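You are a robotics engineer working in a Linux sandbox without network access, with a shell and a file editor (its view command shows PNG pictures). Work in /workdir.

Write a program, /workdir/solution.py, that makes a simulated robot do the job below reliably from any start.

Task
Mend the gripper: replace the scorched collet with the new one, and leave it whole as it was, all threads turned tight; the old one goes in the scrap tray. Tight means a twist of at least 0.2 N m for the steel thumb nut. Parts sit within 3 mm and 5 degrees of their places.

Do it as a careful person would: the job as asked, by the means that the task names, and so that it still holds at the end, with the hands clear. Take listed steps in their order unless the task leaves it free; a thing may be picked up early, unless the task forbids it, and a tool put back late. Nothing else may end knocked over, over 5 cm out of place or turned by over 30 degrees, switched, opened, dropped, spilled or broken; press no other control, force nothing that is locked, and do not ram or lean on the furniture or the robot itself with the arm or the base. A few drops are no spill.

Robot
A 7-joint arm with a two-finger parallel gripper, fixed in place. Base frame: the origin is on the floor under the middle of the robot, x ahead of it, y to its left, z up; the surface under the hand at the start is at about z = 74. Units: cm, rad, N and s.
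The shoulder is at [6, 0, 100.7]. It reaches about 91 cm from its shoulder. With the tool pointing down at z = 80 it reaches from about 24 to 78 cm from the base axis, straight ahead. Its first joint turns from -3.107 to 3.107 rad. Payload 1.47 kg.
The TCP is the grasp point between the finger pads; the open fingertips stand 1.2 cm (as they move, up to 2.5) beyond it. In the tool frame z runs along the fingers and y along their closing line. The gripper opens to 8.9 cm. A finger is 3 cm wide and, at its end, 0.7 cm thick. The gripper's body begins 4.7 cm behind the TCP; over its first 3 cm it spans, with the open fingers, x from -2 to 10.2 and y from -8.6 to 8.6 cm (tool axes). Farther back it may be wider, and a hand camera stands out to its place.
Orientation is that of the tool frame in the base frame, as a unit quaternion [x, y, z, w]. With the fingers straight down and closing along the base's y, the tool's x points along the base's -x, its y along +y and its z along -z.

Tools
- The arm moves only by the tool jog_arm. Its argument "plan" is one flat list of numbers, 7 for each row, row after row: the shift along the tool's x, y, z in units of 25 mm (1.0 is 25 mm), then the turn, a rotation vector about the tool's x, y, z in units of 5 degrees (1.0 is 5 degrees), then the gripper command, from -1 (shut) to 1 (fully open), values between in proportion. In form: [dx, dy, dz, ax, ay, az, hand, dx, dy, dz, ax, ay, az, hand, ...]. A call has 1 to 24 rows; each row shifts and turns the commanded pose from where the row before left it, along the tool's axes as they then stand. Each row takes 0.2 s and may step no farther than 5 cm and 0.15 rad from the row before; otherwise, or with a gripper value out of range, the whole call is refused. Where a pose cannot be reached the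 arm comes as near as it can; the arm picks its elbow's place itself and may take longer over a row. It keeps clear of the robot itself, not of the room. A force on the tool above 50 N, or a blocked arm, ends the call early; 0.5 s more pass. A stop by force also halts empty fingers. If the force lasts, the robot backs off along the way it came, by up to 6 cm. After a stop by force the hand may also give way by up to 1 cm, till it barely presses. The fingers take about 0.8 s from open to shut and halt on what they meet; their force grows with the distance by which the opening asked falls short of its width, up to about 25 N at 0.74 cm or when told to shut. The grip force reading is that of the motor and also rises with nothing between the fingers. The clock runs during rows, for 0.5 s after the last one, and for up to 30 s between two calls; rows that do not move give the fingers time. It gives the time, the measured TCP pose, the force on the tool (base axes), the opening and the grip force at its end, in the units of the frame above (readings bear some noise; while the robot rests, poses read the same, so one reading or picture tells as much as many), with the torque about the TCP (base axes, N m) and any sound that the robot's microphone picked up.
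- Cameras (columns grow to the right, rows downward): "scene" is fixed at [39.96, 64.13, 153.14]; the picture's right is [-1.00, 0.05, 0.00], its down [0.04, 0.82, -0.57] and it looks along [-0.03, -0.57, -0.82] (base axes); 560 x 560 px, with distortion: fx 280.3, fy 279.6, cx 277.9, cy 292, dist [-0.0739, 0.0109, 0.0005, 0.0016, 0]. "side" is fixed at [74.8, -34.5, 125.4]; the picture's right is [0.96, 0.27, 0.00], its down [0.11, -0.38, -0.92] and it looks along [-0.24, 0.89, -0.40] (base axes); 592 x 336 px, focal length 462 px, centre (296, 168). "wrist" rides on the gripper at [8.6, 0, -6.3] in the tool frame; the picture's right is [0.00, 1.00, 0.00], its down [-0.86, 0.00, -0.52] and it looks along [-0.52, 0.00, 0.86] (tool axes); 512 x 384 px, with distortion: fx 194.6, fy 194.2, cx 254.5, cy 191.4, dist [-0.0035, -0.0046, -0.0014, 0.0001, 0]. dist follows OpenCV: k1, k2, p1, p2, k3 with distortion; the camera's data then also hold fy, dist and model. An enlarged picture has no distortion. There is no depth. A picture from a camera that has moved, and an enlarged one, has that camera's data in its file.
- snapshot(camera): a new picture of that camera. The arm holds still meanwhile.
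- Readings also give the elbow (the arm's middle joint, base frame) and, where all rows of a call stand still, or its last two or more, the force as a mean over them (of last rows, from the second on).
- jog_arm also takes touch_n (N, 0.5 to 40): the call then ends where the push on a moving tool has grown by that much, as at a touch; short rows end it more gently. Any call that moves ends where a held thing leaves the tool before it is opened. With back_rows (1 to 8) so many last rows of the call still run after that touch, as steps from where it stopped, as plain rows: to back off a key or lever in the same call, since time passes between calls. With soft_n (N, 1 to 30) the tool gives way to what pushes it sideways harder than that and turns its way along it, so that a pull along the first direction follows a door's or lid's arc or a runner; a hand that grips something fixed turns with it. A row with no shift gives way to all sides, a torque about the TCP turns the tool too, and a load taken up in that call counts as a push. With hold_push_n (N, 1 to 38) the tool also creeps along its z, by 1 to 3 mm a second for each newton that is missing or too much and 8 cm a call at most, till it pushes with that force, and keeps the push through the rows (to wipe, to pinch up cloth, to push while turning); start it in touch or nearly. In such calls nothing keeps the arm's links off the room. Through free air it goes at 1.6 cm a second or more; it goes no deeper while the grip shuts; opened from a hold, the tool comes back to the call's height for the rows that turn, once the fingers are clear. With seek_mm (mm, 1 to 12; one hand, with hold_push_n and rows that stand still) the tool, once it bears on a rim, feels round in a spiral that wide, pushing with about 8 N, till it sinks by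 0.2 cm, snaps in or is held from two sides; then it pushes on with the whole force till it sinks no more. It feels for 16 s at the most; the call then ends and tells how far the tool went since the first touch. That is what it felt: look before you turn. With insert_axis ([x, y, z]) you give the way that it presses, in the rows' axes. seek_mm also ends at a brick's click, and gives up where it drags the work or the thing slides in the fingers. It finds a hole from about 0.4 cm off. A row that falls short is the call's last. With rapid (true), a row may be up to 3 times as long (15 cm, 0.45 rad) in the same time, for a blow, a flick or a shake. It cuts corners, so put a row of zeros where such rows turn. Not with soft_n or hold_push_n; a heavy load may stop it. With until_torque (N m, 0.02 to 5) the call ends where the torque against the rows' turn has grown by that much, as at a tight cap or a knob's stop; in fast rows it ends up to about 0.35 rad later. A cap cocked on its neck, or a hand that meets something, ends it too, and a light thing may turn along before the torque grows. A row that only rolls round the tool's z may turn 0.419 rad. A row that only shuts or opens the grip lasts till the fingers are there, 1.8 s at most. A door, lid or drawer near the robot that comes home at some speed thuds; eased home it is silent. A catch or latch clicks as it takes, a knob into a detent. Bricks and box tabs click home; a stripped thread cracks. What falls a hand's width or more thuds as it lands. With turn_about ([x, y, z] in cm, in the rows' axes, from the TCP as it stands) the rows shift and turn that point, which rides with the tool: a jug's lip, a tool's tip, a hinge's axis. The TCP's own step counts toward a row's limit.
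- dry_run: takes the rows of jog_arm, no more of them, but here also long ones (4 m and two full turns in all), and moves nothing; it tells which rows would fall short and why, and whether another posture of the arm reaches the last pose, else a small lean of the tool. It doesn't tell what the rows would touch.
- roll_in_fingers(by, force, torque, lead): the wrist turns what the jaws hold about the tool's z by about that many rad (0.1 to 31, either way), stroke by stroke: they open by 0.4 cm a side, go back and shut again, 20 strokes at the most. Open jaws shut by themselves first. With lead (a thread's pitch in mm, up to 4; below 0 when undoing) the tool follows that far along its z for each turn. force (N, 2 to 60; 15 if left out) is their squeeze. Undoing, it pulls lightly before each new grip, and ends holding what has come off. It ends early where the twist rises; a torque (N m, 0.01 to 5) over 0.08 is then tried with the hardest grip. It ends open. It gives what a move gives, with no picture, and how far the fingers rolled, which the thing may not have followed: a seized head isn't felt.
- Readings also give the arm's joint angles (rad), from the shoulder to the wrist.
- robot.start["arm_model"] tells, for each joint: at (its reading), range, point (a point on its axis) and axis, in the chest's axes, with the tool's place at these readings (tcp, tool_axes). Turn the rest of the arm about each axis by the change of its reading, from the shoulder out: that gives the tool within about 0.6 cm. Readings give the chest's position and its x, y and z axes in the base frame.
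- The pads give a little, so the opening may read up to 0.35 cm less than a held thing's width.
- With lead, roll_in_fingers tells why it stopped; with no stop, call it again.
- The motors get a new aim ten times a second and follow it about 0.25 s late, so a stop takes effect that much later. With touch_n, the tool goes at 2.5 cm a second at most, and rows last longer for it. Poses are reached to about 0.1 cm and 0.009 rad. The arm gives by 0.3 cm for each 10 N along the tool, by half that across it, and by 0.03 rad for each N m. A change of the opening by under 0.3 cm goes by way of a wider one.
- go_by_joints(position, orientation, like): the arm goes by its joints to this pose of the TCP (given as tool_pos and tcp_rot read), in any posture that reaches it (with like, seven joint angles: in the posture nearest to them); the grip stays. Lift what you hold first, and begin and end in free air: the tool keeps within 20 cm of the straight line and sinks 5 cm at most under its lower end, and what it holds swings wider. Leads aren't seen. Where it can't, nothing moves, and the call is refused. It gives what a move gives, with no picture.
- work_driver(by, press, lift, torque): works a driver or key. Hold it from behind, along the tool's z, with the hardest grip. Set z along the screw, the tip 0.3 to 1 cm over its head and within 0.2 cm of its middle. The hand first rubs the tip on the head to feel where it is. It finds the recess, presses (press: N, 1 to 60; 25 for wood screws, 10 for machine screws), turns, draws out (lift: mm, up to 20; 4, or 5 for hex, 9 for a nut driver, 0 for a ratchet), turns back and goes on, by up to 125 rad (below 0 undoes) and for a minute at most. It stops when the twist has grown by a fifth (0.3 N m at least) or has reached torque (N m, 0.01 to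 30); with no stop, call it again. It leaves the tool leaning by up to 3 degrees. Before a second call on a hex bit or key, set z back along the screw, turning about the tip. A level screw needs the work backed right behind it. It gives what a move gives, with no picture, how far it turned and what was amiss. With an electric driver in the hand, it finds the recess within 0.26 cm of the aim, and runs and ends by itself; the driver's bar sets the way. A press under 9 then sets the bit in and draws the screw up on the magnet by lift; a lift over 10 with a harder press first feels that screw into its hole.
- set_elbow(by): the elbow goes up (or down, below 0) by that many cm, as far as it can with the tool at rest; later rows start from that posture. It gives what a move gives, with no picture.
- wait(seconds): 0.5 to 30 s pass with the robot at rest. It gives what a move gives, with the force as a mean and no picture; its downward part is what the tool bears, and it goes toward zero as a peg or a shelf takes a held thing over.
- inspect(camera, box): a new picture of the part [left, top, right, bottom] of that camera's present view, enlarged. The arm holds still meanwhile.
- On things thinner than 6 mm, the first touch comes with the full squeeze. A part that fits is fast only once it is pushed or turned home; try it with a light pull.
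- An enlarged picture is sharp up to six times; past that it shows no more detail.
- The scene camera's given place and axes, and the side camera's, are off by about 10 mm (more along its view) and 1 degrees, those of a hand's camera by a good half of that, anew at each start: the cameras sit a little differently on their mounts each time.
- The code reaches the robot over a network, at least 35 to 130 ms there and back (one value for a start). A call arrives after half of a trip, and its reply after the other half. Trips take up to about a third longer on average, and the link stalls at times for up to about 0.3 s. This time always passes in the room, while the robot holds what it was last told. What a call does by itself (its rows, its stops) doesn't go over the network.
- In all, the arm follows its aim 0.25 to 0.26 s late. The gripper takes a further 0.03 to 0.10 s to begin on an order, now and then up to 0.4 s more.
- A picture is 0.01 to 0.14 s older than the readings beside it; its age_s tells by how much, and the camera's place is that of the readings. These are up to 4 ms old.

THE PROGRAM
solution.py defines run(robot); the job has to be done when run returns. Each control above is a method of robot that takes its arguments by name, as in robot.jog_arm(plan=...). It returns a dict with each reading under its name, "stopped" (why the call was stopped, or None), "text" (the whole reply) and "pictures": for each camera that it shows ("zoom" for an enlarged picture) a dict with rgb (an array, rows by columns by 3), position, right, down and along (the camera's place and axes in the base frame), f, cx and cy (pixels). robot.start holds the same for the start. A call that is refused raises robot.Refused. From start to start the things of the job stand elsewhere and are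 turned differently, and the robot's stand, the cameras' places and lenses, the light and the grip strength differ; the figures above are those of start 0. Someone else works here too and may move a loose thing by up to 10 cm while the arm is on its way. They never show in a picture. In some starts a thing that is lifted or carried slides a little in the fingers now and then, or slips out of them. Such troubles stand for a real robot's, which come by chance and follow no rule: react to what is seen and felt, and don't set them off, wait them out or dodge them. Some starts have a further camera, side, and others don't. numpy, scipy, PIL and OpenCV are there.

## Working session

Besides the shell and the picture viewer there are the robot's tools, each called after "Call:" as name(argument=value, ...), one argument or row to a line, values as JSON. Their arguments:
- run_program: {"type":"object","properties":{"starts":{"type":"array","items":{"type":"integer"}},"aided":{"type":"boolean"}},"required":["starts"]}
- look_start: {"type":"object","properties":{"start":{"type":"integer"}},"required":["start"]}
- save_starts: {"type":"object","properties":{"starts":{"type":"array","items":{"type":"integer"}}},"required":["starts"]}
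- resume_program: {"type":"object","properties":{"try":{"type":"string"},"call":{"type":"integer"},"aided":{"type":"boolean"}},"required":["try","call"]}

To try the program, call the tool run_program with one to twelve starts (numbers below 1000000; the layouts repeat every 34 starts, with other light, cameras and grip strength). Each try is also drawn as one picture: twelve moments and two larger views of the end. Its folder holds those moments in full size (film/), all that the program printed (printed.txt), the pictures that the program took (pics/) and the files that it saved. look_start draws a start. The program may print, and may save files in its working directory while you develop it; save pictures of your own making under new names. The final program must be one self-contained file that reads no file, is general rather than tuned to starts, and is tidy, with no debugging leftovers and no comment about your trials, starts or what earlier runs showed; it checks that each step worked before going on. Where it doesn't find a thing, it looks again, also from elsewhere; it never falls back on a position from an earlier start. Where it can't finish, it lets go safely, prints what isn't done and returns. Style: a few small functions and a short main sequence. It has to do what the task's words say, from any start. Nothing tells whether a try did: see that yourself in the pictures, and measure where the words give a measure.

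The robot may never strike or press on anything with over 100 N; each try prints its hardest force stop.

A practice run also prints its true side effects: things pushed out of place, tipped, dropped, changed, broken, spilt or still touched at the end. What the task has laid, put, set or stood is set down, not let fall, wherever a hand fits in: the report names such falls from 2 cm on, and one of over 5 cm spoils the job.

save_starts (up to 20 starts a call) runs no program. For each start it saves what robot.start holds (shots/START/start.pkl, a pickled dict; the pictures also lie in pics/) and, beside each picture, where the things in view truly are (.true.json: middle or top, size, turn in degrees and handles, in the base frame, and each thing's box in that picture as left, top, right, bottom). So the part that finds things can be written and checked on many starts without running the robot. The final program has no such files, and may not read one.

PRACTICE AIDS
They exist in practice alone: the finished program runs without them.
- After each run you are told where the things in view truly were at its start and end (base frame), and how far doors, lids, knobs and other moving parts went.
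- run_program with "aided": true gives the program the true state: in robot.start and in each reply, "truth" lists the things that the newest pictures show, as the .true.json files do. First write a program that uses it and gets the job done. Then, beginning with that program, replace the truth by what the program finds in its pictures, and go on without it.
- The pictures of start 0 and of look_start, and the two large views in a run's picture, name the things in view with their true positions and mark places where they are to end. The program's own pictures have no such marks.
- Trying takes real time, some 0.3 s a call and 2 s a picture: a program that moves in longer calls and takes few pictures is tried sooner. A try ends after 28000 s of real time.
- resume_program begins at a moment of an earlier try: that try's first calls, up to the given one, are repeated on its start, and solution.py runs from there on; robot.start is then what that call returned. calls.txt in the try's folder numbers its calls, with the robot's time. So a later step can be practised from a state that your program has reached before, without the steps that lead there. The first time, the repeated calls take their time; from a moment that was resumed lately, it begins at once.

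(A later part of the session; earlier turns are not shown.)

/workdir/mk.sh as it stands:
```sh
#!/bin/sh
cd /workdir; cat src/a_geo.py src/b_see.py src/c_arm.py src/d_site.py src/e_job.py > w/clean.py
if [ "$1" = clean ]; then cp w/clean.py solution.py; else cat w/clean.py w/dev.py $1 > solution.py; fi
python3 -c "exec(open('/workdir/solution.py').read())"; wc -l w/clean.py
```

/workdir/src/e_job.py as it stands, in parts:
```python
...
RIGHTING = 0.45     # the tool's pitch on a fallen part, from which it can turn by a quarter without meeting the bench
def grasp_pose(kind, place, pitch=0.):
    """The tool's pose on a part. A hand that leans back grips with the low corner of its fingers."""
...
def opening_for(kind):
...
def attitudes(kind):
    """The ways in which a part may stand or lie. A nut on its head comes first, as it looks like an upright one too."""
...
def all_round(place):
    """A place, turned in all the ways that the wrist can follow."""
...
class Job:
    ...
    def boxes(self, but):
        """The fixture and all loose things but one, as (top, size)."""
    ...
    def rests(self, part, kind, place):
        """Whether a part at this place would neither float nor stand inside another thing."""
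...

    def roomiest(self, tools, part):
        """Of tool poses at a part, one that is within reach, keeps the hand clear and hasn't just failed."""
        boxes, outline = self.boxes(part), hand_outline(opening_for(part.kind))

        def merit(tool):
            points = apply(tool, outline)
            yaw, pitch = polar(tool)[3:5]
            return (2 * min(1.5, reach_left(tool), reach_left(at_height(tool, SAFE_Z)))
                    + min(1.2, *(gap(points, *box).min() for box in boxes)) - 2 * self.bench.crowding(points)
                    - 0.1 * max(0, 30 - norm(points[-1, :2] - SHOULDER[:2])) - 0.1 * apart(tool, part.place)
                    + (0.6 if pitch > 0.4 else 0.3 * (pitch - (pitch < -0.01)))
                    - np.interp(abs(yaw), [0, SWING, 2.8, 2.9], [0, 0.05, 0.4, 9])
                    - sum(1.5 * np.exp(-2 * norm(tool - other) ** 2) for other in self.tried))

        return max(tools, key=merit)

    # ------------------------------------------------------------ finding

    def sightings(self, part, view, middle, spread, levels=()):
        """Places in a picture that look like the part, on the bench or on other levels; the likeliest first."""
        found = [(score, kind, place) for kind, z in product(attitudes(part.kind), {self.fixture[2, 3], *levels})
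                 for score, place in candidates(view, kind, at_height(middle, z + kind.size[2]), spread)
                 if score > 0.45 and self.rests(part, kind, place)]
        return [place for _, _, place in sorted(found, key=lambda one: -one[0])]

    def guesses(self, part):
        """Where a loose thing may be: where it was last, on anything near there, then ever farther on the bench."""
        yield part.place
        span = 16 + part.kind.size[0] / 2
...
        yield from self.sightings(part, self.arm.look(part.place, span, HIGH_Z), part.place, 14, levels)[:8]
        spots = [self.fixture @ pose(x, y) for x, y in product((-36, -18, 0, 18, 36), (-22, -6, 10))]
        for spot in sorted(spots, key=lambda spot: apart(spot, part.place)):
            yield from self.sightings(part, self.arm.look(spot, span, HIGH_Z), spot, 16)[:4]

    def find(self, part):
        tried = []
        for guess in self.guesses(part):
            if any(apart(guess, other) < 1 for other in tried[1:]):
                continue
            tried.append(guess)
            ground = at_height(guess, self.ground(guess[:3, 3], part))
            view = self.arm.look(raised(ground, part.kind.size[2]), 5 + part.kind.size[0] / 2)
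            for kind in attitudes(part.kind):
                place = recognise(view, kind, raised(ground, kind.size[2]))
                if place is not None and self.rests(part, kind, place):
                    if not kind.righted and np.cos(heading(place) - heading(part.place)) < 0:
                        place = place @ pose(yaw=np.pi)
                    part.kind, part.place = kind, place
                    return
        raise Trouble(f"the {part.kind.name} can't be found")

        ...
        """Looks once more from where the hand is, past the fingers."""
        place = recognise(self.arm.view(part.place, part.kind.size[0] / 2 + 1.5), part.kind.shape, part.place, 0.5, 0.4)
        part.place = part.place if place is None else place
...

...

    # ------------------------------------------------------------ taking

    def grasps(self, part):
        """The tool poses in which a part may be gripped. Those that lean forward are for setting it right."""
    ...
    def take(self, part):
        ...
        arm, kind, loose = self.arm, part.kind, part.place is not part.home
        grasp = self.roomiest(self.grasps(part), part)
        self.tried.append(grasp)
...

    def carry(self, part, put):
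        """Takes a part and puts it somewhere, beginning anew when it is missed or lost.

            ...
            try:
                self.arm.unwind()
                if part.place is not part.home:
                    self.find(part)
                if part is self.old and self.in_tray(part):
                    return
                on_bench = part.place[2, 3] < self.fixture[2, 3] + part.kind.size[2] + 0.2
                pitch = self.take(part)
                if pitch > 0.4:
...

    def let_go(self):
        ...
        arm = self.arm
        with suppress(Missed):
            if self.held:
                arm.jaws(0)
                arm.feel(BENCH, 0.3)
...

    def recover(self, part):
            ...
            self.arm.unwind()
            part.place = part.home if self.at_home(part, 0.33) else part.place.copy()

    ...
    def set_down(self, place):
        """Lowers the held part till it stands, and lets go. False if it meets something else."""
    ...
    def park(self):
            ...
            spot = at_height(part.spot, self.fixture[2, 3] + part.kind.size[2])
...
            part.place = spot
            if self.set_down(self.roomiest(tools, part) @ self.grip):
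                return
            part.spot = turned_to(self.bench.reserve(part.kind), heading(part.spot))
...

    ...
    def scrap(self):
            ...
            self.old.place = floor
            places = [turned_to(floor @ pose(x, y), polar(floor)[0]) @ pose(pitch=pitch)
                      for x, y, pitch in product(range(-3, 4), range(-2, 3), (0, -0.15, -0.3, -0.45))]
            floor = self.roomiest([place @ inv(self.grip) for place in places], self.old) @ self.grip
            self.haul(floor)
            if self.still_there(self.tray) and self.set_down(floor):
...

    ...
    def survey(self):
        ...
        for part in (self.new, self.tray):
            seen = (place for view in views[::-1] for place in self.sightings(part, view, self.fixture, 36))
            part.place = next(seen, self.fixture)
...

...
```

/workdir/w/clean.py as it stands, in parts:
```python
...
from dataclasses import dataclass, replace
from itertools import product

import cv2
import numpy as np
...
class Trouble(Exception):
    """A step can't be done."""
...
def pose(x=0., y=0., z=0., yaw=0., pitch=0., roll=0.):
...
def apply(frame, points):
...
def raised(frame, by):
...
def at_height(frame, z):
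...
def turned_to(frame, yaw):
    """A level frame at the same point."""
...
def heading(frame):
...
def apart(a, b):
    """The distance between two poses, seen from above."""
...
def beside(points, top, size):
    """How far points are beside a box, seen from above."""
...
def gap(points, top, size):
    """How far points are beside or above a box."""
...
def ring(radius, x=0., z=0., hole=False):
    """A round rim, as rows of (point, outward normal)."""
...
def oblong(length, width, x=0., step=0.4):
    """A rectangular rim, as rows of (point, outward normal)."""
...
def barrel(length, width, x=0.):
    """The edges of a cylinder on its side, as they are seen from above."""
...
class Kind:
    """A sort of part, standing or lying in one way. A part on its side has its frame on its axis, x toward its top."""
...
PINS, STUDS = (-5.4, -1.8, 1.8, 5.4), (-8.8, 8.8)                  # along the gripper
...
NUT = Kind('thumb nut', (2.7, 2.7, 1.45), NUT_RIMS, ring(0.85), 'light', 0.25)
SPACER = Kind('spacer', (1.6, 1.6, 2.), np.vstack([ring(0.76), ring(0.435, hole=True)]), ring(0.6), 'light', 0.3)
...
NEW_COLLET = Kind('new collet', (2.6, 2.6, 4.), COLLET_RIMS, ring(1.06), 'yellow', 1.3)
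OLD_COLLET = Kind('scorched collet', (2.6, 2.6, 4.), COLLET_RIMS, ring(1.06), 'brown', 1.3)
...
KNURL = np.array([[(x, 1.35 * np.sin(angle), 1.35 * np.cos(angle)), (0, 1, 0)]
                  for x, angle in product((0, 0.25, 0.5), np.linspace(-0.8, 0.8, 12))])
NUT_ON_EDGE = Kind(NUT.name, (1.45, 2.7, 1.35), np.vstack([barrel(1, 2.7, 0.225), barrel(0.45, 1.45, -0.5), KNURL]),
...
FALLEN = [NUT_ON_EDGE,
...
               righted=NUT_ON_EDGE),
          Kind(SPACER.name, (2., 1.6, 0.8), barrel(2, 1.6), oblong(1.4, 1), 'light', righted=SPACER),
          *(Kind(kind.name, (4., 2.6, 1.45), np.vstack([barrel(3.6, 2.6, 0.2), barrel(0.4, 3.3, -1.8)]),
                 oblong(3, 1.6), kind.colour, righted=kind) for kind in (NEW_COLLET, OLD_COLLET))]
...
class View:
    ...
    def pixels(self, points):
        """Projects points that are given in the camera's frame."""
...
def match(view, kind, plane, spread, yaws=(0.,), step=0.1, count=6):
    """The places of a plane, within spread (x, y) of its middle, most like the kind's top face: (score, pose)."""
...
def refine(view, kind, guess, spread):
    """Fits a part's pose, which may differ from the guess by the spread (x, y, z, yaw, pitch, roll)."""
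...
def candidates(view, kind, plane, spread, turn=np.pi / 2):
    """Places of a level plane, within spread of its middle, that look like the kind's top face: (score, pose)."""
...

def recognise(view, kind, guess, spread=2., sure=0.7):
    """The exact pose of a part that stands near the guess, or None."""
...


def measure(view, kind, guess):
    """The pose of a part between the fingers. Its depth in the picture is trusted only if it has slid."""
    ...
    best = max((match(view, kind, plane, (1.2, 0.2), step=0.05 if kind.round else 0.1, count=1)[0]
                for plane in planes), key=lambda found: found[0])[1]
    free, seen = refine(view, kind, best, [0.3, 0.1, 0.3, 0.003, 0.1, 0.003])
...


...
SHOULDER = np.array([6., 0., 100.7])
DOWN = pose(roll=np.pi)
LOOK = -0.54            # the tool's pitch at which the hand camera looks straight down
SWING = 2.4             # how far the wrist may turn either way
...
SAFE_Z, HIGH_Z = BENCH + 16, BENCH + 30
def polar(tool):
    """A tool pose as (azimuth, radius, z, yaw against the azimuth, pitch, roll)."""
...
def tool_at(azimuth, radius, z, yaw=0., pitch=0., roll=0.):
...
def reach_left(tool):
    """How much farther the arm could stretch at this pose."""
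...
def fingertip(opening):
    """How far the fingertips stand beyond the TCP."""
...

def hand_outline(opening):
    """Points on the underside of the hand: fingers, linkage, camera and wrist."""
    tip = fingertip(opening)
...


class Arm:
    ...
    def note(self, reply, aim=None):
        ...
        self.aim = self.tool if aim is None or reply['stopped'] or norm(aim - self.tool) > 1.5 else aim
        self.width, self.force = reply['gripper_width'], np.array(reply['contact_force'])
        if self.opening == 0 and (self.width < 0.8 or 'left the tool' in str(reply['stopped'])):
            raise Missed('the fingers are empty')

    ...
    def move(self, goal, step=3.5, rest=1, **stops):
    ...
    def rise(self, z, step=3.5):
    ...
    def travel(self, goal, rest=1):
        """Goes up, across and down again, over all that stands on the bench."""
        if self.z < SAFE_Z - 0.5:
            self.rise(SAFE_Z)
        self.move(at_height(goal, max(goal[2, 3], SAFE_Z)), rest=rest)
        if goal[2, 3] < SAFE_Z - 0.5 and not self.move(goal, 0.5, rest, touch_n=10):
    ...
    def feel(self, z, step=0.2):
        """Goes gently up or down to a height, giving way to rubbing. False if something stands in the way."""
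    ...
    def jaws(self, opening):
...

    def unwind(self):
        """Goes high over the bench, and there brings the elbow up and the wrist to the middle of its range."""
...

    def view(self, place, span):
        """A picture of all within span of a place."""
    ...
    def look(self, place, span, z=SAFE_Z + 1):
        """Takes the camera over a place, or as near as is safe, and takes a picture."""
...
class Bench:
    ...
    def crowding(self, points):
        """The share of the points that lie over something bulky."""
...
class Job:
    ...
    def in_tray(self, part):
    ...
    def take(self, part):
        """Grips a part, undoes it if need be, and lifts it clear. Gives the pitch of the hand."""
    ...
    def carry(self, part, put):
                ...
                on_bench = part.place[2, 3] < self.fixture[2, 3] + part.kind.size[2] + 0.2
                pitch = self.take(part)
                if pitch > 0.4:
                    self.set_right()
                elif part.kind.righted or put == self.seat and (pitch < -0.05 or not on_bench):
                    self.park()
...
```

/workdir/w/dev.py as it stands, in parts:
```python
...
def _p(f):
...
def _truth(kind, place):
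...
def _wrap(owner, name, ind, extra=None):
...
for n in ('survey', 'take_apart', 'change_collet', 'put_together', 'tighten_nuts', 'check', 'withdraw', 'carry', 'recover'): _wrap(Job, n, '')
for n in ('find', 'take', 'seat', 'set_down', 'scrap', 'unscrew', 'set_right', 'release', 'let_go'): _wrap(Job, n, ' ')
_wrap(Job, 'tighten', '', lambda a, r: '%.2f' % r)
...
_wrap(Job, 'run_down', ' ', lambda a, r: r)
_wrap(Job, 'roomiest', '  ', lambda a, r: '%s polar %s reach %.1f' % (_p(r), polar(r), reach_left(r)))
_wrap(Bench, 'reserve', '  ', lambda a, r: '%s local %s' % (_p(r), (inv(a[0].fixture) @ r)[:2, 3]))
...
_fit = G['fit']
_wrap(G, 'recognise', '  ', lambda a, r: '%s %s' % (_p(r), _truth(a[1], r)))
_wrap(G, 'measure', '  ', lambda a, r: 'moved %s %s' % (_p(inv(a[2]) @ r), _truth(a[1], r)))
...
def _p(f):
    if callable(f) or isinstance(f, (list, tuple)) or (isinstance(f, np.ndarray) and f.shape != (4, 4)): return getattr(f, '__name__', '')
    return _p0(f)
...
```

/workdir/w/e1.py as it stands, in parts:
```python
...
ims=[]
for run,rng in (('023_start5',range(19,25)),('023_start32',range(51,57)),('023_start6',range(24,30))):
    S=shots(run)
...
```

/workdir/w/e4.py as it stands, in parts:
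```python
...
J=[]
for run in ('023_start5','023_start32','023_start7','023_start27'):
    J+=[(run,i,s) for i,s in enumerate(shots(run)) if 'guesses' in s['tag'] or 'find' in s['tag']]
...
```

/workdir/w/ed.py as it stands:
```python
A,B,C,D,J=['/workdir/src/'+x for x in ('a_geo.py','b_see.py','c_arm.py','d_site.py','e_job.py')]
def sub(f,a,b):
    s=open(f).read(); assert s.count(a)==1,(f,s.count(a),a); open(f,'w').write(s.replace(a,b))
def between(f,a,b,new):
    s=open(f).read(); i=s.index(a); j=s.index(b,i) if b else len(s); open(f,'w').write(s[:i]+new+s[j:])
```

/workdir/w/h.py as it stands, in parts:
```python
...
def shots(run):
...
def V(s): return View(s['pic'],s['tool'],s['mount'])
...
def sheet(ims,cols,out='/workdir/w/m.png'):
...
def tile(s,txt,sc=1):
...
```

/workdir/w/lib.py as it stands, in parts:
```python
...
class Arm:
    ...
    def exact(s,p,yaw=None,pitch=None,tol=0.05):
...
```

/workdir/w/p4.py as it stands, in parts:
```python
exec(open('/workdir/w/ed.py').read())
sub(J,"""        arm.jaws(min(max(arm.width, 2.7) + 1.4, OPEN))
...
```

```bash
cd /workdir && cat > w/e7.py <<'E'
exec(open('/workdir/w/h.py').read())
ims=[]
for run,rng in (('024_start25',range(33,39)),('024_start6',range(27,33)),('024_start1',range(20,26)),('024_start30',range(19,25)),('024_start7',range(23,29))):
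    S=shots(run)
    for i in rng: ims.append(tile(S[i],f"{run} {i} {S[i]['tag']}",0.6))
sheet(ims,6)
E
python3 w/e7.py; for r in 25 6 1 30 7; do echo == $r; tac runs/024_start$r/log.txt | awk '{print} /^INJECT/{exit}' | tac | grep "sightings.*-> \['\|recognise.*-> None\|candidates.*LYING.* 2.0" | cut -c1-230 | head -9; done
```

```text
== 25
   candidates new collet LYING [60.61 36.36 81.3 ][135.   0.   0.] 2.0 0.1 -> ['0.57 [61.46 37.64 81.3 ]', '0.34 [62.88 36.36 81.3 ]', '0.24 [61.6  36.08 81.3 ]'] (0.7s)
  recognise new collet LYING [60.61 36.36 81.3 ][135.   0.   0.] -> None truth [([48.3, 10.0, 75.5], -144.0, 96)] (0.7s)
  sightings new collet [44.9  23.68 74.05][-45.   0.   0.] 16 -> ['[48.29 10.25 75.5 ][-74.6   0.    0. ]'] (5.1s)
  recognise new collet [48.29 10.25 78.05][-74.6   0.    0. ] -> None truth [([48.3, 10.0, 75.5], -144.0, 96)] (0.0s)
   candidates new collet LYING [48.29 10.25 75.5 ][-74.6   0.    0. ] 2.0 0.1 -> ['0.81 [48.37  9.96 75.5 ]', '0.30 [47.09  9.71 75.5 ]', '0.29 [48.22 11.26 75.5 ]'] (0.7s)
  recognise new collet LYING [48.29 10.25 75.5 ][-74.6   0.    0. ] -> None truth [([48.3, 10.0, 75.5], -144.0, 96)] (0.7s)
  sightings new collet [57.62 10.95 74.05][-45.   0.   0.] 16 -> ['[48.22 10.03 75.5 ][104.5   0.    0. ]'] (4.5s)
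  sightings new collet [42.06 71.76 74.05][-45.   0.   0.] 16 -> ['[42.84 86.97 75.5 ][47.2  0.   0. ]'] (4.7s)
  recognise new collet [42.84 86.97 78.05][47.2  0.   0. ] -> None truth [([48.3, 10.0, 75.5], -144.0, 96)] (0.0s)
== 6
  recognise new collet [63.48 47.23 78.02][-45.   0.   0.] -> None truth [([65.6, 53.8, 75.4], -97.0, 96)] (0.0s)
   candidates new collet LYING [63.48 47.23 75.47][-45.   0.   0.] 2.0 0.1 -> ['0.00 [63.48 45.96 75.47]', '0.00 [61.72 47.87 75.47]', '0.00 [61.79 46.24 75.47]'] (0.8s)
  recognise new collet LYING [63.48 47.23 75.47][-45.   0.   0.] -> None truth [([65.6, 53.8, 75.4], -97.0, 96)] (0.8s)
  sightings new collet [63.48 47.23 78.02][-45.   0.   0.] 14  -> ['[65.54 53.81 75.47][170.8   0.    0. ]'] (26.5s)
  recognise new collet [65.54 53.81 78.02][170.8   0.    0. ] -> None truth [([65.6, 53.8, 75.4], -97.0, 96)] (0.0s)
   candidates new collet LYING [65.54 53.81 75.47][170.8   0.    0. ] 2.0 0.1 -> ['0.63 [65.62 53.69 75.47]', '0.34 [64.35 54.   75.47]', '0.31 [66.97 53.27 75.47]'] (0.7s)
  recognise new collet LYING [65.54 53.81 75.47][170.8   0.    0. ] -> None truth [([65.6, 53.8, 75.4], -97.0, 96)] (0.8s)
  sightings new collet [63.99 49.85 74.02][-45.   0.   0.] 16 -> ['[65.61 53.88 75.47][170.8   0.    0. ]'] (5.0s)
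  sightings new collet [51.26 62.58 74.02][-45.   0.   0.] 16 -> ['[64.84 53.81 75.47][-10.2   0.    0. ]'] (4.6s)
== 1
  recognise thumb nut INVERTED [ 52.54 -23.95  75.5 ][-90.   0.   0.] -> None truth [([60.5, -6.2, 84.5], -90.0, 0), ([26.4, -26.1, 75.3], -92.0, 94)] (0.0s)
  recognise thumb nut [ 52.54 -23.95  75.5 ][-90.   0.   0.] -> None truth [([60.5, -6.2, 84.5], -90.0, 0), ([26.4, -26.1, 75.3], -92.0, 94)] (0.0s)
   candidates thumb nut LYING [ 52.54 -23.95  75.4 ][-90.   0.   0.] 2.0 0.1 -> ['0.29 [ 54.24 -23.85  75.4 ]', '0.29 [ 54.24 -25.35  75.4 ]', '0.28 [ 54.24 -22.15  75.4 ]'] (0.6s)
  recognise thumb nut LYING [ 52.54 -23.95  75.4 ][-90.   0.   0.] -> None truth [([60.5, -6.2, 84.5], -90.0, 0), ([26.4, -26.1, 75.3], -92.0, 94)] (0.6s)
  sightings thumb nut [ 52.54 -23.95  75.5 ][-90.   0.   0.] 14  -> ['[ 56.54 -25.65  76.5 ][-90.   0.   0.]'] (26.2s)
  recognise thumb nut INVERTED [ 56.54 -25.65  76.5 ][-90.   0.   0.] -> None truth [([60.5, -6.2, 84.5], -90.0, 0), ([26.4, -26.1, 75.3], -92.0, 94)] (0.0s)
  recognise thumb nut [ 56.54 -25.65  76.5 ][-90.   0.   0.] -> None truth [([60.5, -6.2, 84.5], -90.0, 0), ([26.4, -26.1, 75.3], -92.0, 94)] (0.0s)
   candidates thumb nut LYING [ 56.54 -25.65  76.4 ][-90.   0.   0.] 2.0 0.1 -> ['0.44 [ 55.94 -25.95  76.4 ]', '0.34 [ 57.34 -26.25  76.4 ]', '0.34 [ 56.24 -27.65  76.4 ]'] (0.6s)
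  recognise thumb nut LYING [ 56.54 -25.65  76.4 ][-90.   0.   0.] -> None truth [([60.5, -6.2, 84.5], -90.0, 0), ([26.4, -26.1, 75.3], -92.0, 94)] (0.6s)
== 30
  recognise stripper plate [52.76 38.58 74.79][135.   0.   0.] -> None truth [([50.8, 36.8, 75.0], -58.0, 173)] (0.3s)
  sightings stripper plate [52.76 38.58 74.79][135.   0.   0.] 14  -> ['[50.64 36.75 74.79][121.8   0.    0. ]', '[52.47 33.77 74.79][121.8   0.    0. ]', '[48.66 39.86 74.79][121.8   0.    0. ]'] (5.9s)
  recognise stripper plate [50.64 36.75 74.79][121.8   0.    0. ] -> None truth [([50.8, 36.8, 75.0], -58.0, 173)] (0.3s)
  recognise stripper plate [52.47 33.77 74.79][121.8   0.    0. ] -> None truth [([50.8, 36.8, 75.0], -58.0, 173)] (0.3s)
  recognise stripper plate [48.66 39.86 74.79][121.8   0.    0. ] -> None truth [([50.8, 36.8, 75.0], -58.0, 173)] (0.3s)
  sightings stripper plate [52.68 38.54 73.99][-45.   0.   0.] 16 -> ['[50.7  36.85 74.79][-58.2   0.    0. ]', '[52.68 33.73 74.79][-56.8   0.    0. ]', '[48.72 39.68 74.79][-56.8   0.    0. ]'] (6.5s)
  sightings stripper plate [41.36 27.24 73.99][-45.   0.   0.] 16 -> ['[50.84 36.99 74.79][-58.2   0.    0. ]', '[52.68 34.02 74.79][-58.2   0.    0. ]', '[48.86 40.1  74.79][-58.2   0.    0. ]'] (7.3s)
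  sightings stripper plate [65.4  25.81 73.99][-45.   0.   0.] 16 -> ['[52.54 33.88 74.79][-58.2   0.    0. ]'] (6.5s)
  sightings stripper plate [39.96 51.28 73.99][-45.   0.   0.] 16 -> ['[48.86 39.82 74.79][-56.8   0.    0. ]'] (7.9s)
== 7
  recognise stripper plate [ 50.37 -19.99  74.83][-90.   0.   0.] -> None truth [([54.6, -19.7, 75.2], -87.0, 161)] (0.3s)
  sightings stripper plate [ 50.37 -19.99  74.83][-90.   0.   0.] 14  -> ['[ 54.57 -19.79  74.83][-87.8   0.    0. ]', '[ 54.77 -23.39  74.83][-87.8   0.    0. ]', '[ 54.57 -16.19  74.83][-86.4   0.    0. ]'] (6.1s)
  recognise stripper plate [ 54.57 -19.79  74.83][-87.8   0.    0. ] -> None truth [([54.6, -19.7, 75.2], -87.0, 161)] (0.3s)
  recognise stripper plate [ 54.77 -23.39  74.83][-87.8   0.    0. ] -> None truth [([54.6, -19.7, 75.2], -87.0, 161)] (0.3s)
  recognise stripper plate [ 54.57 -16.19  74.83][-86.4   0.    0. ] -> None truth [([54.6, -19.7, 75.2], -87.0, 161)] (0.3s)
  sightings stripper plate [ 54.5  -19.98  74.03][-90.   0.   0.] 16 -> ['[ 54.5  -19.78  74.83][-87.8   0.    0. ]', '[ 54.7  -23.38  74.83][-87.8   0.    0. ]', '[ 54.3  -16.18  74.83][-86.4   0.    0. ]'] (8.0s)
  sightings stripper plate [ 38.5  -19.97  74.03][-90.   0.   0.] 16 -> ['[ 54.5  -19.78  74.83][-85.   0.   0.]'] (7.2s)
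  sightings stripper plate [ 54.5  -37.98  74.03][-90.   0.   0.] 16 -> ['[ 54.7  -22.98  74.83][-86.4   0.    0. ]'] (6.5s)
  sightings stripper plate [54.5  -1.98 74.03][-90.   0.   0.] 16 -> ['[ 54.3  -16.38  74.83][-87.8   0.    0. ]'] (7.0s)
```

View /workdir/w/m.png

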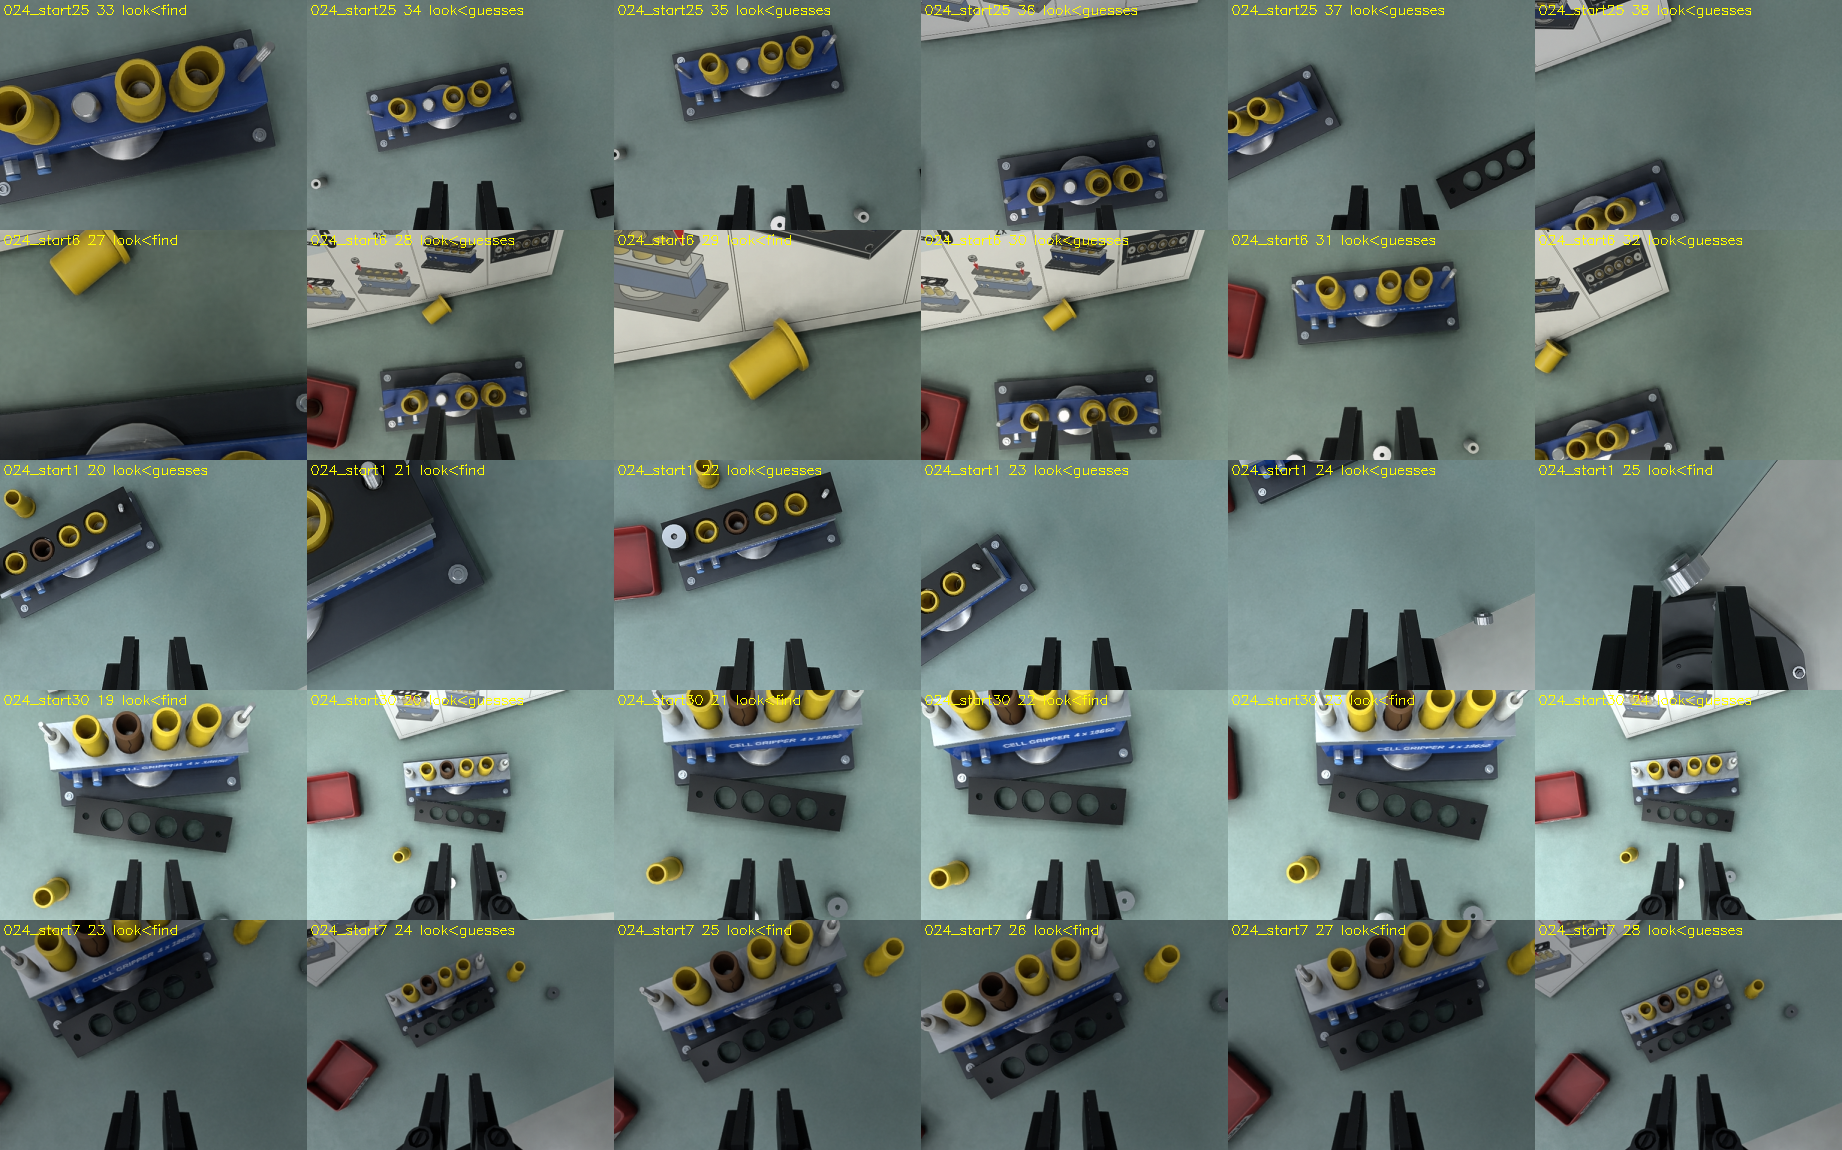

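```bash
cd /workdir && cat > w/e3.py <<'E'
exec(open('/workdir/w/h.py').read())
ims=[]
J=[]
for run in ('024_start25','024_start6','023_start6','023_start7','023_start25','024_start27','023_start1'):
    n=0
    for i,s in enumerate(shots(run)):
        if 'find' not in s['tag']: continue
        for t in s['truth']:
            if 'centre' in t and 80<t['tilt']<100 and 'nut' not in t['name'] and norm(np.array(t['centre'][:2])-s['place'][:2,3])<2 and n<(2 if run=='023_start7' else 1):
                n+=1; J.append((run,i,s,t))
for run,i,s,t in J:
    c=t['centre']; v=V(s); k=[k for k in FALLEN if k.name in t['name']][0]
    sc,pl=candidates(v,k,pose(*c[:2],74+k.size[2]),1)[0]
    p2=refine(v,k,pl,[.3,.3,.02,.03,0,0])[0]; s2=match(v,k,p2,(0,0),count=1)[0][0]
    p=apply(inv(v.camera),np.array([c])); px=v.pixels(p)[0]; r=v.focus/p[0,2]*3
    n=int(2*r); im=cv2.getRectSubPix(np.ascontiguousarray(s['pic']['rgb'][...,::-1]),(n,n),tuple(map(float,px)))
    im=cv2.resize(im,(440,440),interpolation=cv2.INTER_CUBIC)
    for P,col in ((pl,(0,0,255)),(p2,(255,0,0))):
        for q in v.pixels(apply(inv(v.camera)@P,k.rims[:,0])): cv2.circle(im,tuple(((q-px)*440/n+220).astype(int).tolist()),2,col,-1)
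    cv2.putText(im,f"{run} {i} {sc:.2f} {s2:.2f} {pl[:2,3]-c[:2]}",(3,14),0,0.45,(0,255,255),1); ims.append(im)
sheet(ims,4)
E
python3 w/e3.py
```

```text
(no output)
```

View /workdir/w/m.png

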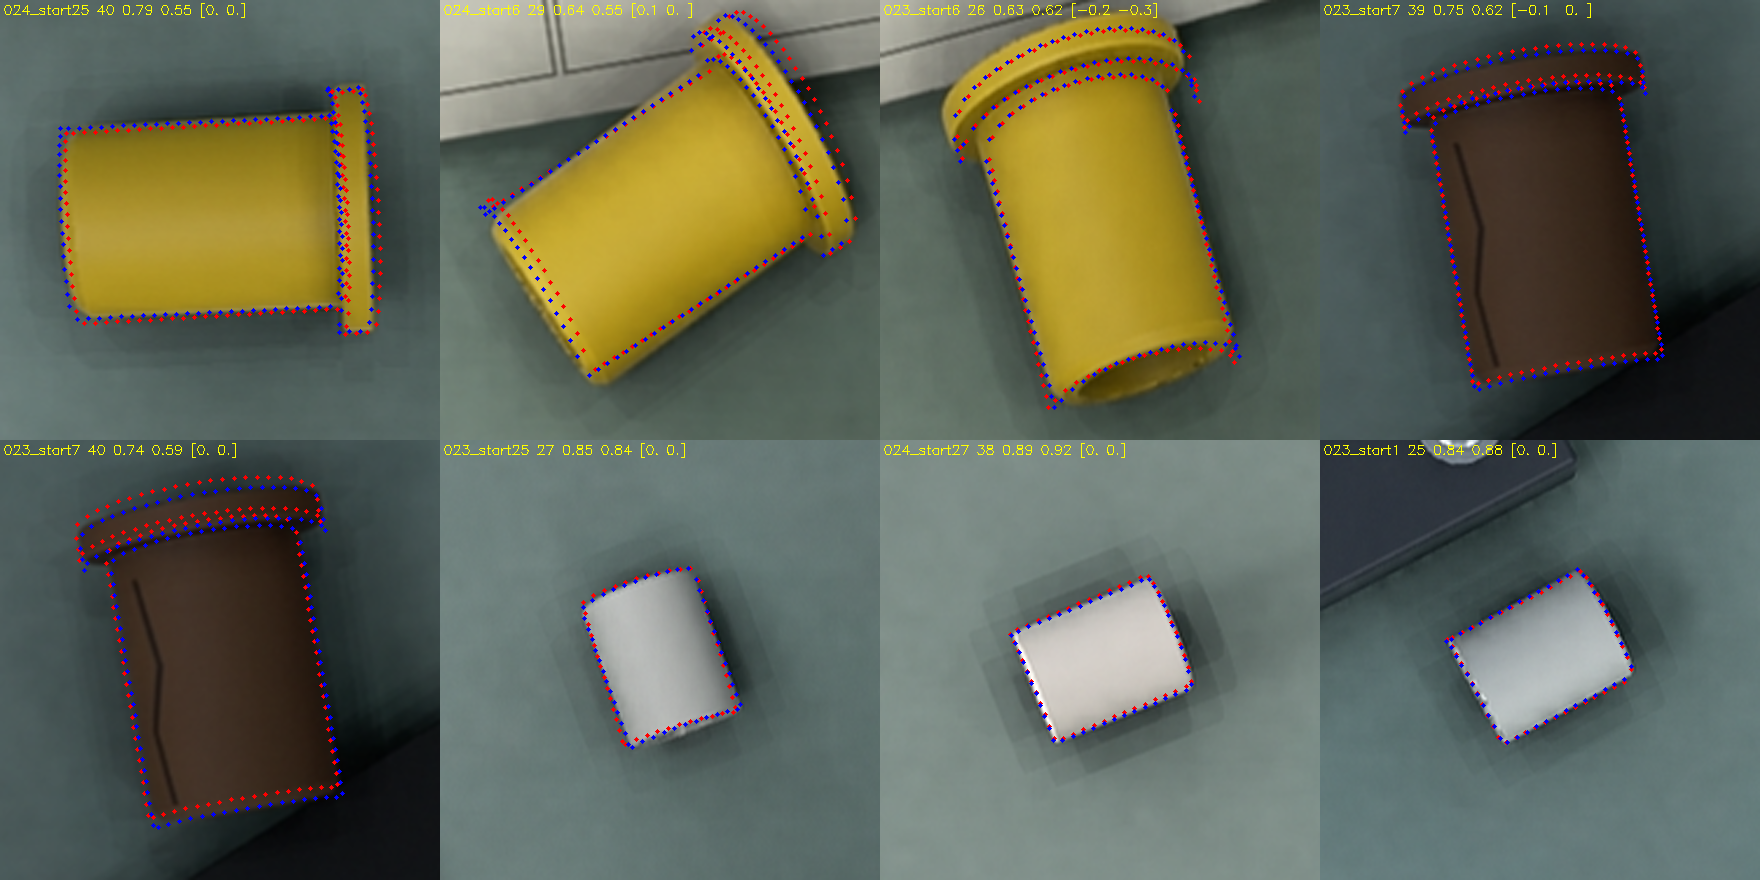

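```bash
cd /workdir && cat > w/p5.py <<'E'
exec(open('/workdir/w/ed.py').read())
between(A,"NUT_ON_EDGE = Kind",None,'''LYING_COLLET_RIMS = np.vstack([barrel(4, 2.6), barrel(0.4, 3.3, -1.8)]) @ pose(pitch=-0.1)[:3, :3]
NUT_ON_EDGE = Kind(NUT.name, (1.45, 2.7, 1.35), np.vstack([barrel(1, 2.7, 0.225), barrel(0.45, 1.45, -0.5), KNURL]),
                   ring(2.3, z=-1.35), 'bench', righted=NUT, par=0.62)
FALLEN = [NUT_ON_EDGE,
          Kind(NUT.name, NUT.size, np.vstack([ring(1.32, z=-0.45), ring(0.72)]), ring(0.55), 'light', 0.1,
               righted=NUT_ON_EDGE),
          Kind(SPACER.name, (2., 1.6, 0.8), barrel(2, 1.6), oblong(1.4, 1), 'light', righted=SPACER),
          *(Kind(kind.name, (4., 2.6, 1.45), LYING_COLLET_RIMS, oblong(3, 1.6), kind.colour, righted=kind, par=0.9)
            for kind in (NEW_COLLET, OLD_COLLET))]
''')
between(B,"def recognise(","def measure(",'''def recognise(view, kind, guess, spread=2.):
    """What is most like a part near the guess: (score, exact pose)."""
    places = [refine(view, kind, place, [0.3, 0.3, 0.02, 0 if kind.round else 0.03, 0, 0])[0]
              for score, place in candidates(view, kind, guess, spread, 0.1)[:2] if score > 0]
    found = [one for place in places for one in match(view, kind, place, (0, 0), count=1)]
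    return max(found, key=itemgetter(0), default=(0, guess))


''')
sub(B,"key=lambda found: found[0])[1]","key=itemgetter(0))[1]")
sub(A,"from itertools import product\n","from itertools import product\nfrom operator import itemgetter\n")
sub(C,"reply['gripper_width'], np.array(reply['contact_force'])\n","reply['gripper_width'], np.array(reply['contact_force'])\n        self.wound_up = abs(reply['joint angles'][2]) > 0.7 or abs(reply['joint angles'][4]) > 1.3\n")
between(C,"    def unwind(self):","    def view(self",'''    def unwind(self, azimuth):
        """Goes high over the bench, and there brings the elbow up and the wrist to the middle of its range."""
        start, goal = polar(self.tool), tool_at(azimuth, 52, HIGH_Z)
        with suppress(Missed):
            self.rise(max(self.z, SAFE_Z))
            self.move(tool_at(start[0], min(start[1], 52), max(self.z, HIGH_Z), np.clip(start[3], -2.2, 2.2)))
        with suppress(self.robot.Refused):
            self.note(self.robot.go_by_joints(position=goal[:3, 3].tolist(), like=[azimuth, .5, 0, 2, 0, 1.5, 0],
                                              orientation=Rotation.from_matrix(goal[:3, :3]).as_quat().tolist()))

''')
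sub(C,'''over all that stands on the bench."""
''','''over all that stands on the bench."""
        if self.wound_up:
            self.unwind(polar(goal)[0])
''')
sub(D,"    arm.unwind()\n","")
sub(D,"        with suppress(Missed):\n","        with suppress(Missed):\n            arm.unwind(azimuth)\n")
between(J,"    def roomiest(","    # ------------------------------------------------------------ finding",'''    def room(self, tool, part):
        """How good a tool pose at a part is: within reach, with the hand clear, and not one that has just failed."""
        points = apply(tool, hand_outline(opening_for(part.kind)))
        yaw, pitch = polar(tool)[3:5]
        return (2 * min(1.5, reach_left(tool), reach_left(at_height(tool, SAFE_Z)))
                + min(1.2, *(gap(points, *box).min() for box in self.boxes(part))) - 2 * self.bench.crowding(points)
                - 0.1 * max(0, 30 - norm(points[-1, :2] - SHOULDER[:2])) - 0.1 * apart(tool, part.place)
                + (0.9 if pitch > 0.4 else 0.3 * (pitch - (pitch < -0.01)))
                - np.interp(abs(yaw), [0, SWING, 2.8, 2.9], [0, 0.05, 0.4, 9])
                - sum(1.5 * np.exp(-2 * norm(tool - other) ** 2) for other in self.tried))

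    def roomiest(self, places):
        """The best of several places for the held part. A fallen one needs room to be set right, too."""
        part, kind = self.held, self.held.kind
        return max(places, key=lambda place: self.room(place @ inv(self.grip), part)
                   + (self.room(grasp_pose(kind, place, RIGHTING), part) if kind.righted else 0))

''')
sub(J,"sorted(found, key=lambda one: -one[0])]","sorted(found, key=itemgetter(0), reverse=True)]")
between(J,"    def find(","    # ------------------------------------------------------------ taking",'''    def look_closely(self, part, guess):
        """The ways in which a part seems to rest near a place: (score, kind, place)."""
        ground = at_height(guess, self.ground(guess[:3, 3], part))
        view = self.arm.look(raised(ground, part.kind.size[2]), 5 + part.kind.size[0] / 2)
        for kind in attitudes(part.kind):
            score, place = recognise(view, kind, raised(ground, kind.size[2]))
            if self.rests(part, kind, place):
                yield score, kind, place

    def find(self, part):
        """Looks till the part is plainly seen. If it leans or is half hidden, the best likeness has to do."""
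        best = (0,)
        for seen in (seen for guess in self.guesses(part) for seen in self.look_closely(part, guess)):
            best = max(best, seen, key=itemgetter(0))
            if best[0] > 0.7:
                break
        if best[0] < 0.5:
            raise Trouble(f"the {part.kind.name} can't be found")
        _, part.kind, place = best
        turned = not part.kind.righted and np.cos(heading(place) - heading(part.place)) < 0
        part.place = place @ pose(yaw=np.pi * turned)

    def still_there(self, part):
        """Looks once more from where the hand is, past the fingers."""
        score, place = recognise(self.arm.view(part.place, part.kind.size[0] / 2 + 1.5), part.kind.shape, part.place, 0.5)
        part.place = place if score > 0.4 else part.place
        return score > 0.4

    def at_home(self, part, sure=0.55):
        return recognise(self.arm.look(part.home, 5 + part.kind.size[0] / 2), part.kind, part.home, 0.2)[0] > sure

''')
between(J,"    def guesses(","    def look_closely(",'''    def guesses(self, part):
        """Where a loose thing may be: where it was last, on anything near there, then ever farther on the bench."""
        yield part.place
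        levels = [top[2, 3] for top, size in self.boxes(part) if min(size[:2]) > 4 and part.kind.small]
        spots = [self.fixture @ pose(x, y) for x, y in product((-36, -18, 0, 18, 36), (-22, -6, 10))]
        given = []
        for spot in [part.place] + sorted(spots, key=lambda spot: apart(spot, part.place)):
            view = self.arm.look(spot, 16 + part.kind.size[0] / 2, HIGH_Z)
            for place in self.sightings(part, view, spot, levels if spot is part.place else ())[:6]:
                if all(apart(place, other) > 1 for other in given):
                    given.append(place)
                    yield place

''')
sub(J,"def sightings(self, part, view, middle, spread, levels=()):","def sightings(self, part, view, middle, levels=(), spread=16):")
sub(J,"self.sightings(part, view, self.fixture, 36)","self.sightings(part, view, self.fixture, spread=36)")
sub(J,"grasp = self.roomiest(self.grasps(part), part)","grasp = max(self.grasps(part), key=lambda tool: self.room(tool, part))")
sub(J,'''                self.arm.unwind()
                if part.place is not part.home:
                    self.find(part)
''','''                if part.place is not part.home:
                    self.find(part)
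                    if not part.kind.small and beside(part.place[:3, 3], self.fixture, (36, 21)) < 0:
                        self.drag(part)
                        continue
''')
sub(J,"            self.arm.unwind()\n            part.place = part.home if","            part.place = part.home if")
sub(J,'''    def carry(self, part, put):''','''    def drag(self, plate):
        """Pulls a plate that lies too near the fixture away from it, with a corner of the fingers in a hole."""
        hole = max((plate.place @ pose(x) for x in PINS[1:3]), key=lambda hole: (inv(self.fixture) @ hole)[0, 3])
        tool = turned_to(hole, heading(self.fixture) + np.pi / 2) @ pose(-0.7, pitch=LOOK) @ DOWN @ pose(1.5, 0, -fingertip(0))
        pull = pose(*-max(11.5 + (inv(self.fixture) @ hole)[1, 3], 3) * self.fixture[:3, 1])
        self.arm.jaws(0.1)
        self.arm.travel(raised(tool, 2))
        self.arm.feel(self.arm.z - 4.5)
        self.arm.rise(self.arm.z + 0.15)
        self.arm.move(pull @ self.arm.aim, 0.3, touch_n=12)
        plate.place = pull @ plate.place

    def carry(self, part, put):''')
sub(J,'''            tools = [place @ inv(self.grip) for place in (all_round(spot) if part.kind.small else [spot])]
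            part.place = spot
            if self.set_down(self.roomiest(tools, part) @ self.grip):
''','''            part.place = spot
            if self.set_down(self.roomiest(all_round(spot)) if part.kind.small else spot):
''')
sub(J,'''            places = [turned_to(floor @ pose(x, y), polar(floor)[0]) @ pose(pitch=pitch)
                      for x, y, pitch in product(range(-3, 4), range(-2, 3), (0, -0.15, -0.3, -0.45))]
            floor = self.roomiest([place @ inv(self.grip) for place in places], self.old) @ self.grip
''','''            floor = self.roomiest(turned_to(floor @ pose(x, y), polar(floor)[0]) @ pose(pitch=pitch)
                                  for x, y, pitch in product(range(-3, 4), range(-2, 3), (0, -0.15, -0.3, -0.45)))
''')
sub(J,"        self.arm.unwind()\n\n\ndef run","        self.arm.unwind(polar(self.arm.tool)[0])\n\n\ndef run")
sub(C,'''def hand_outline(opening):''','''@cache
def hand_outline(opening):''')
sub(A,"from itertools import product\n","from functools import cache\nfrom itertools import product\n")
E
python3 w/p5.py && python3 - <<'E'
exec(open('/workdir/w/ed.py').read())
f='/workdir/w/dev.py'
sub(f,"'release', 'let_go')","'release', 'let_go', 'drag')")
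sub(f,"_wrap(G, 'recognise', '  ', lambda a, r: '%s %s' % (_p(r), _truth(a[1], r)))","_wrap(G, 'recognise', '  ', lambda a, r: '%.2f %s %s' % (r[0], _p(r[1]), _truth(a[1], r[1] if r[0] > 0.5 else None)))")
sub(f,"_wrap(Job, 'roomiest', '  ', lambda a, r: '%s polar %s reach %.1f' % (_p(r), polar(r), reach_left(r)))","_wrap(Job, 'roomiest', '  ', lambda a, r: '%s polar %s room %.1f' % (_p(r), polar(r @ inv(a[0].grip)), a[0].room(r @ inv(a[0].grip), a[0].held)))\n_wrap(Job, 'grasps', '  ', lambda a, r: (lambda t: '%s polar %s room %.1f' % (_p(t), polar(t), a[0].room(t, a[1])))(max(r, key=lambda t: a[0].room(t, a[1]))))")
sub(f,"    if callable(f) or isinstance(f, (list, tuple))","    if callable(f) or hasattr(f, '__next__') or isinstance(f, (list, tuple))")
E
python3 --version; ./mk.sh w/x3.py && python3 w/e3.py && sed -n '/^def attitudes/,/^def all_round/p' src/e_job.py
```

```text
Python 3.13.15
1053 w/clean.py
def attitudes(kind):
    """The ways in which a part may stand or lie. A nut on its head comes first, as it looks like an upright one too."""
    while kind.righted:
        kind = kind.righted
    fallen = [other for other in FALLEN if other.name == kind.name]
    return [other for other in fallen if other.round] + [kind] + [other for other in fallen if not other.round]


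def all_round(place):
```

View /workdir/w/m.png

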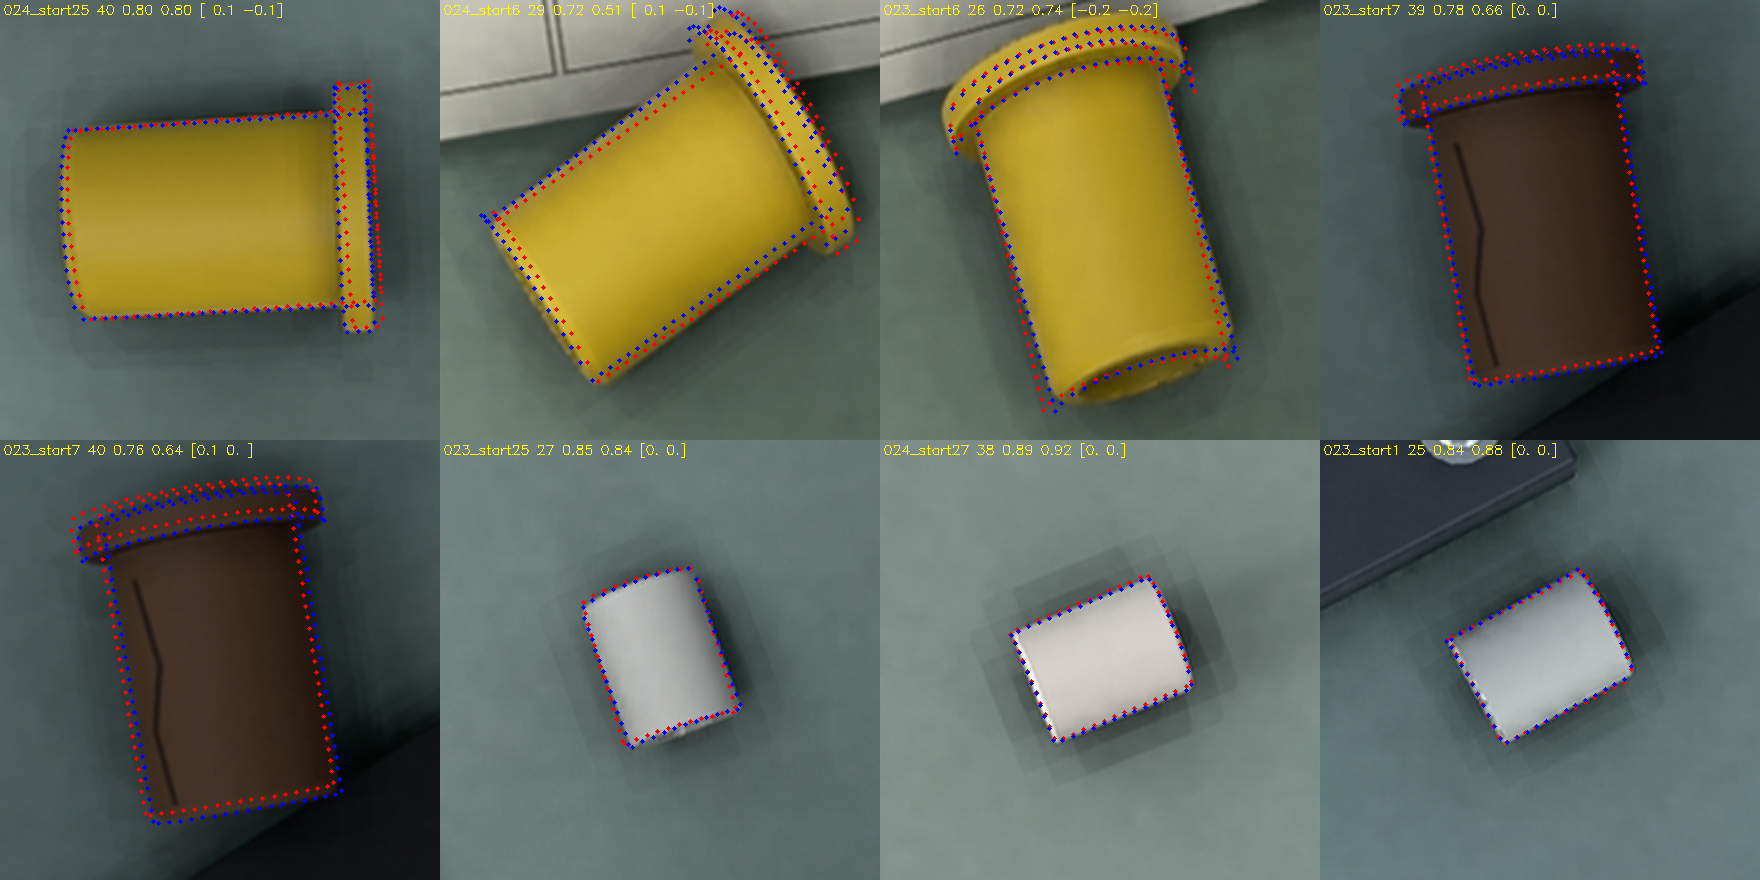

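```bash
cd /workdir && cat > w/p6.py <<'E'
exec(open('/workdir/w/ed.py').read())
between(B,"def recognise(","def measure(",'''def recognise(view, kind, guess, spread=2.):
    """What is most like a part near the guess: (score, pose). The pose of an upright part is exact."""
    found = [one for one in candidates(view, kind, guess, spread, 0.1)[:2] if one[0] > 0]
    if not kind.righted:
        places = [refine(view, kind, place, [0.3, 0.3, 0.02, 0 if kind.round else 0.03, 0, 0])[0] for _, place in found]
        found = [one for place in places for one in match(view, kind, place, (0, 0), count=1)]
    return max(found, key=itemgetter(0), default=(0, guess))


''')
between(J,'''                if part.place is not part.home:
                    self.find(part)
''','''                pitch = self.take(part)''','''                if part.place is not part.home:
                    self.find(part)
                if part is self.old and self.in_tray(part):
                    return
                x, y, z = (inv(self.fixture) @ part.place)[:3, 3] - [0, 0, part.kind.size[2]]
                if not part.kind.small and abs(x) < 18 and -10.5 < y < 0 and z < 2:
                    self.drag(part)
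                    continue
''')
sub(J,"(pitch < -0.05 or not on_bench)","(pitch < -0.05 or z > 0.2)")
E
python3 w/p6.py; sed -i 's/^SEED, P, NEAR = .*/SEED, P, NEAR = 1, 0.45, 0.7/' w/x3.py; ./mk.sh w/x3.py; python3 -m pyflakes w/clean.py 2>/dev/null
```

```text
1054 w/clean.py
```

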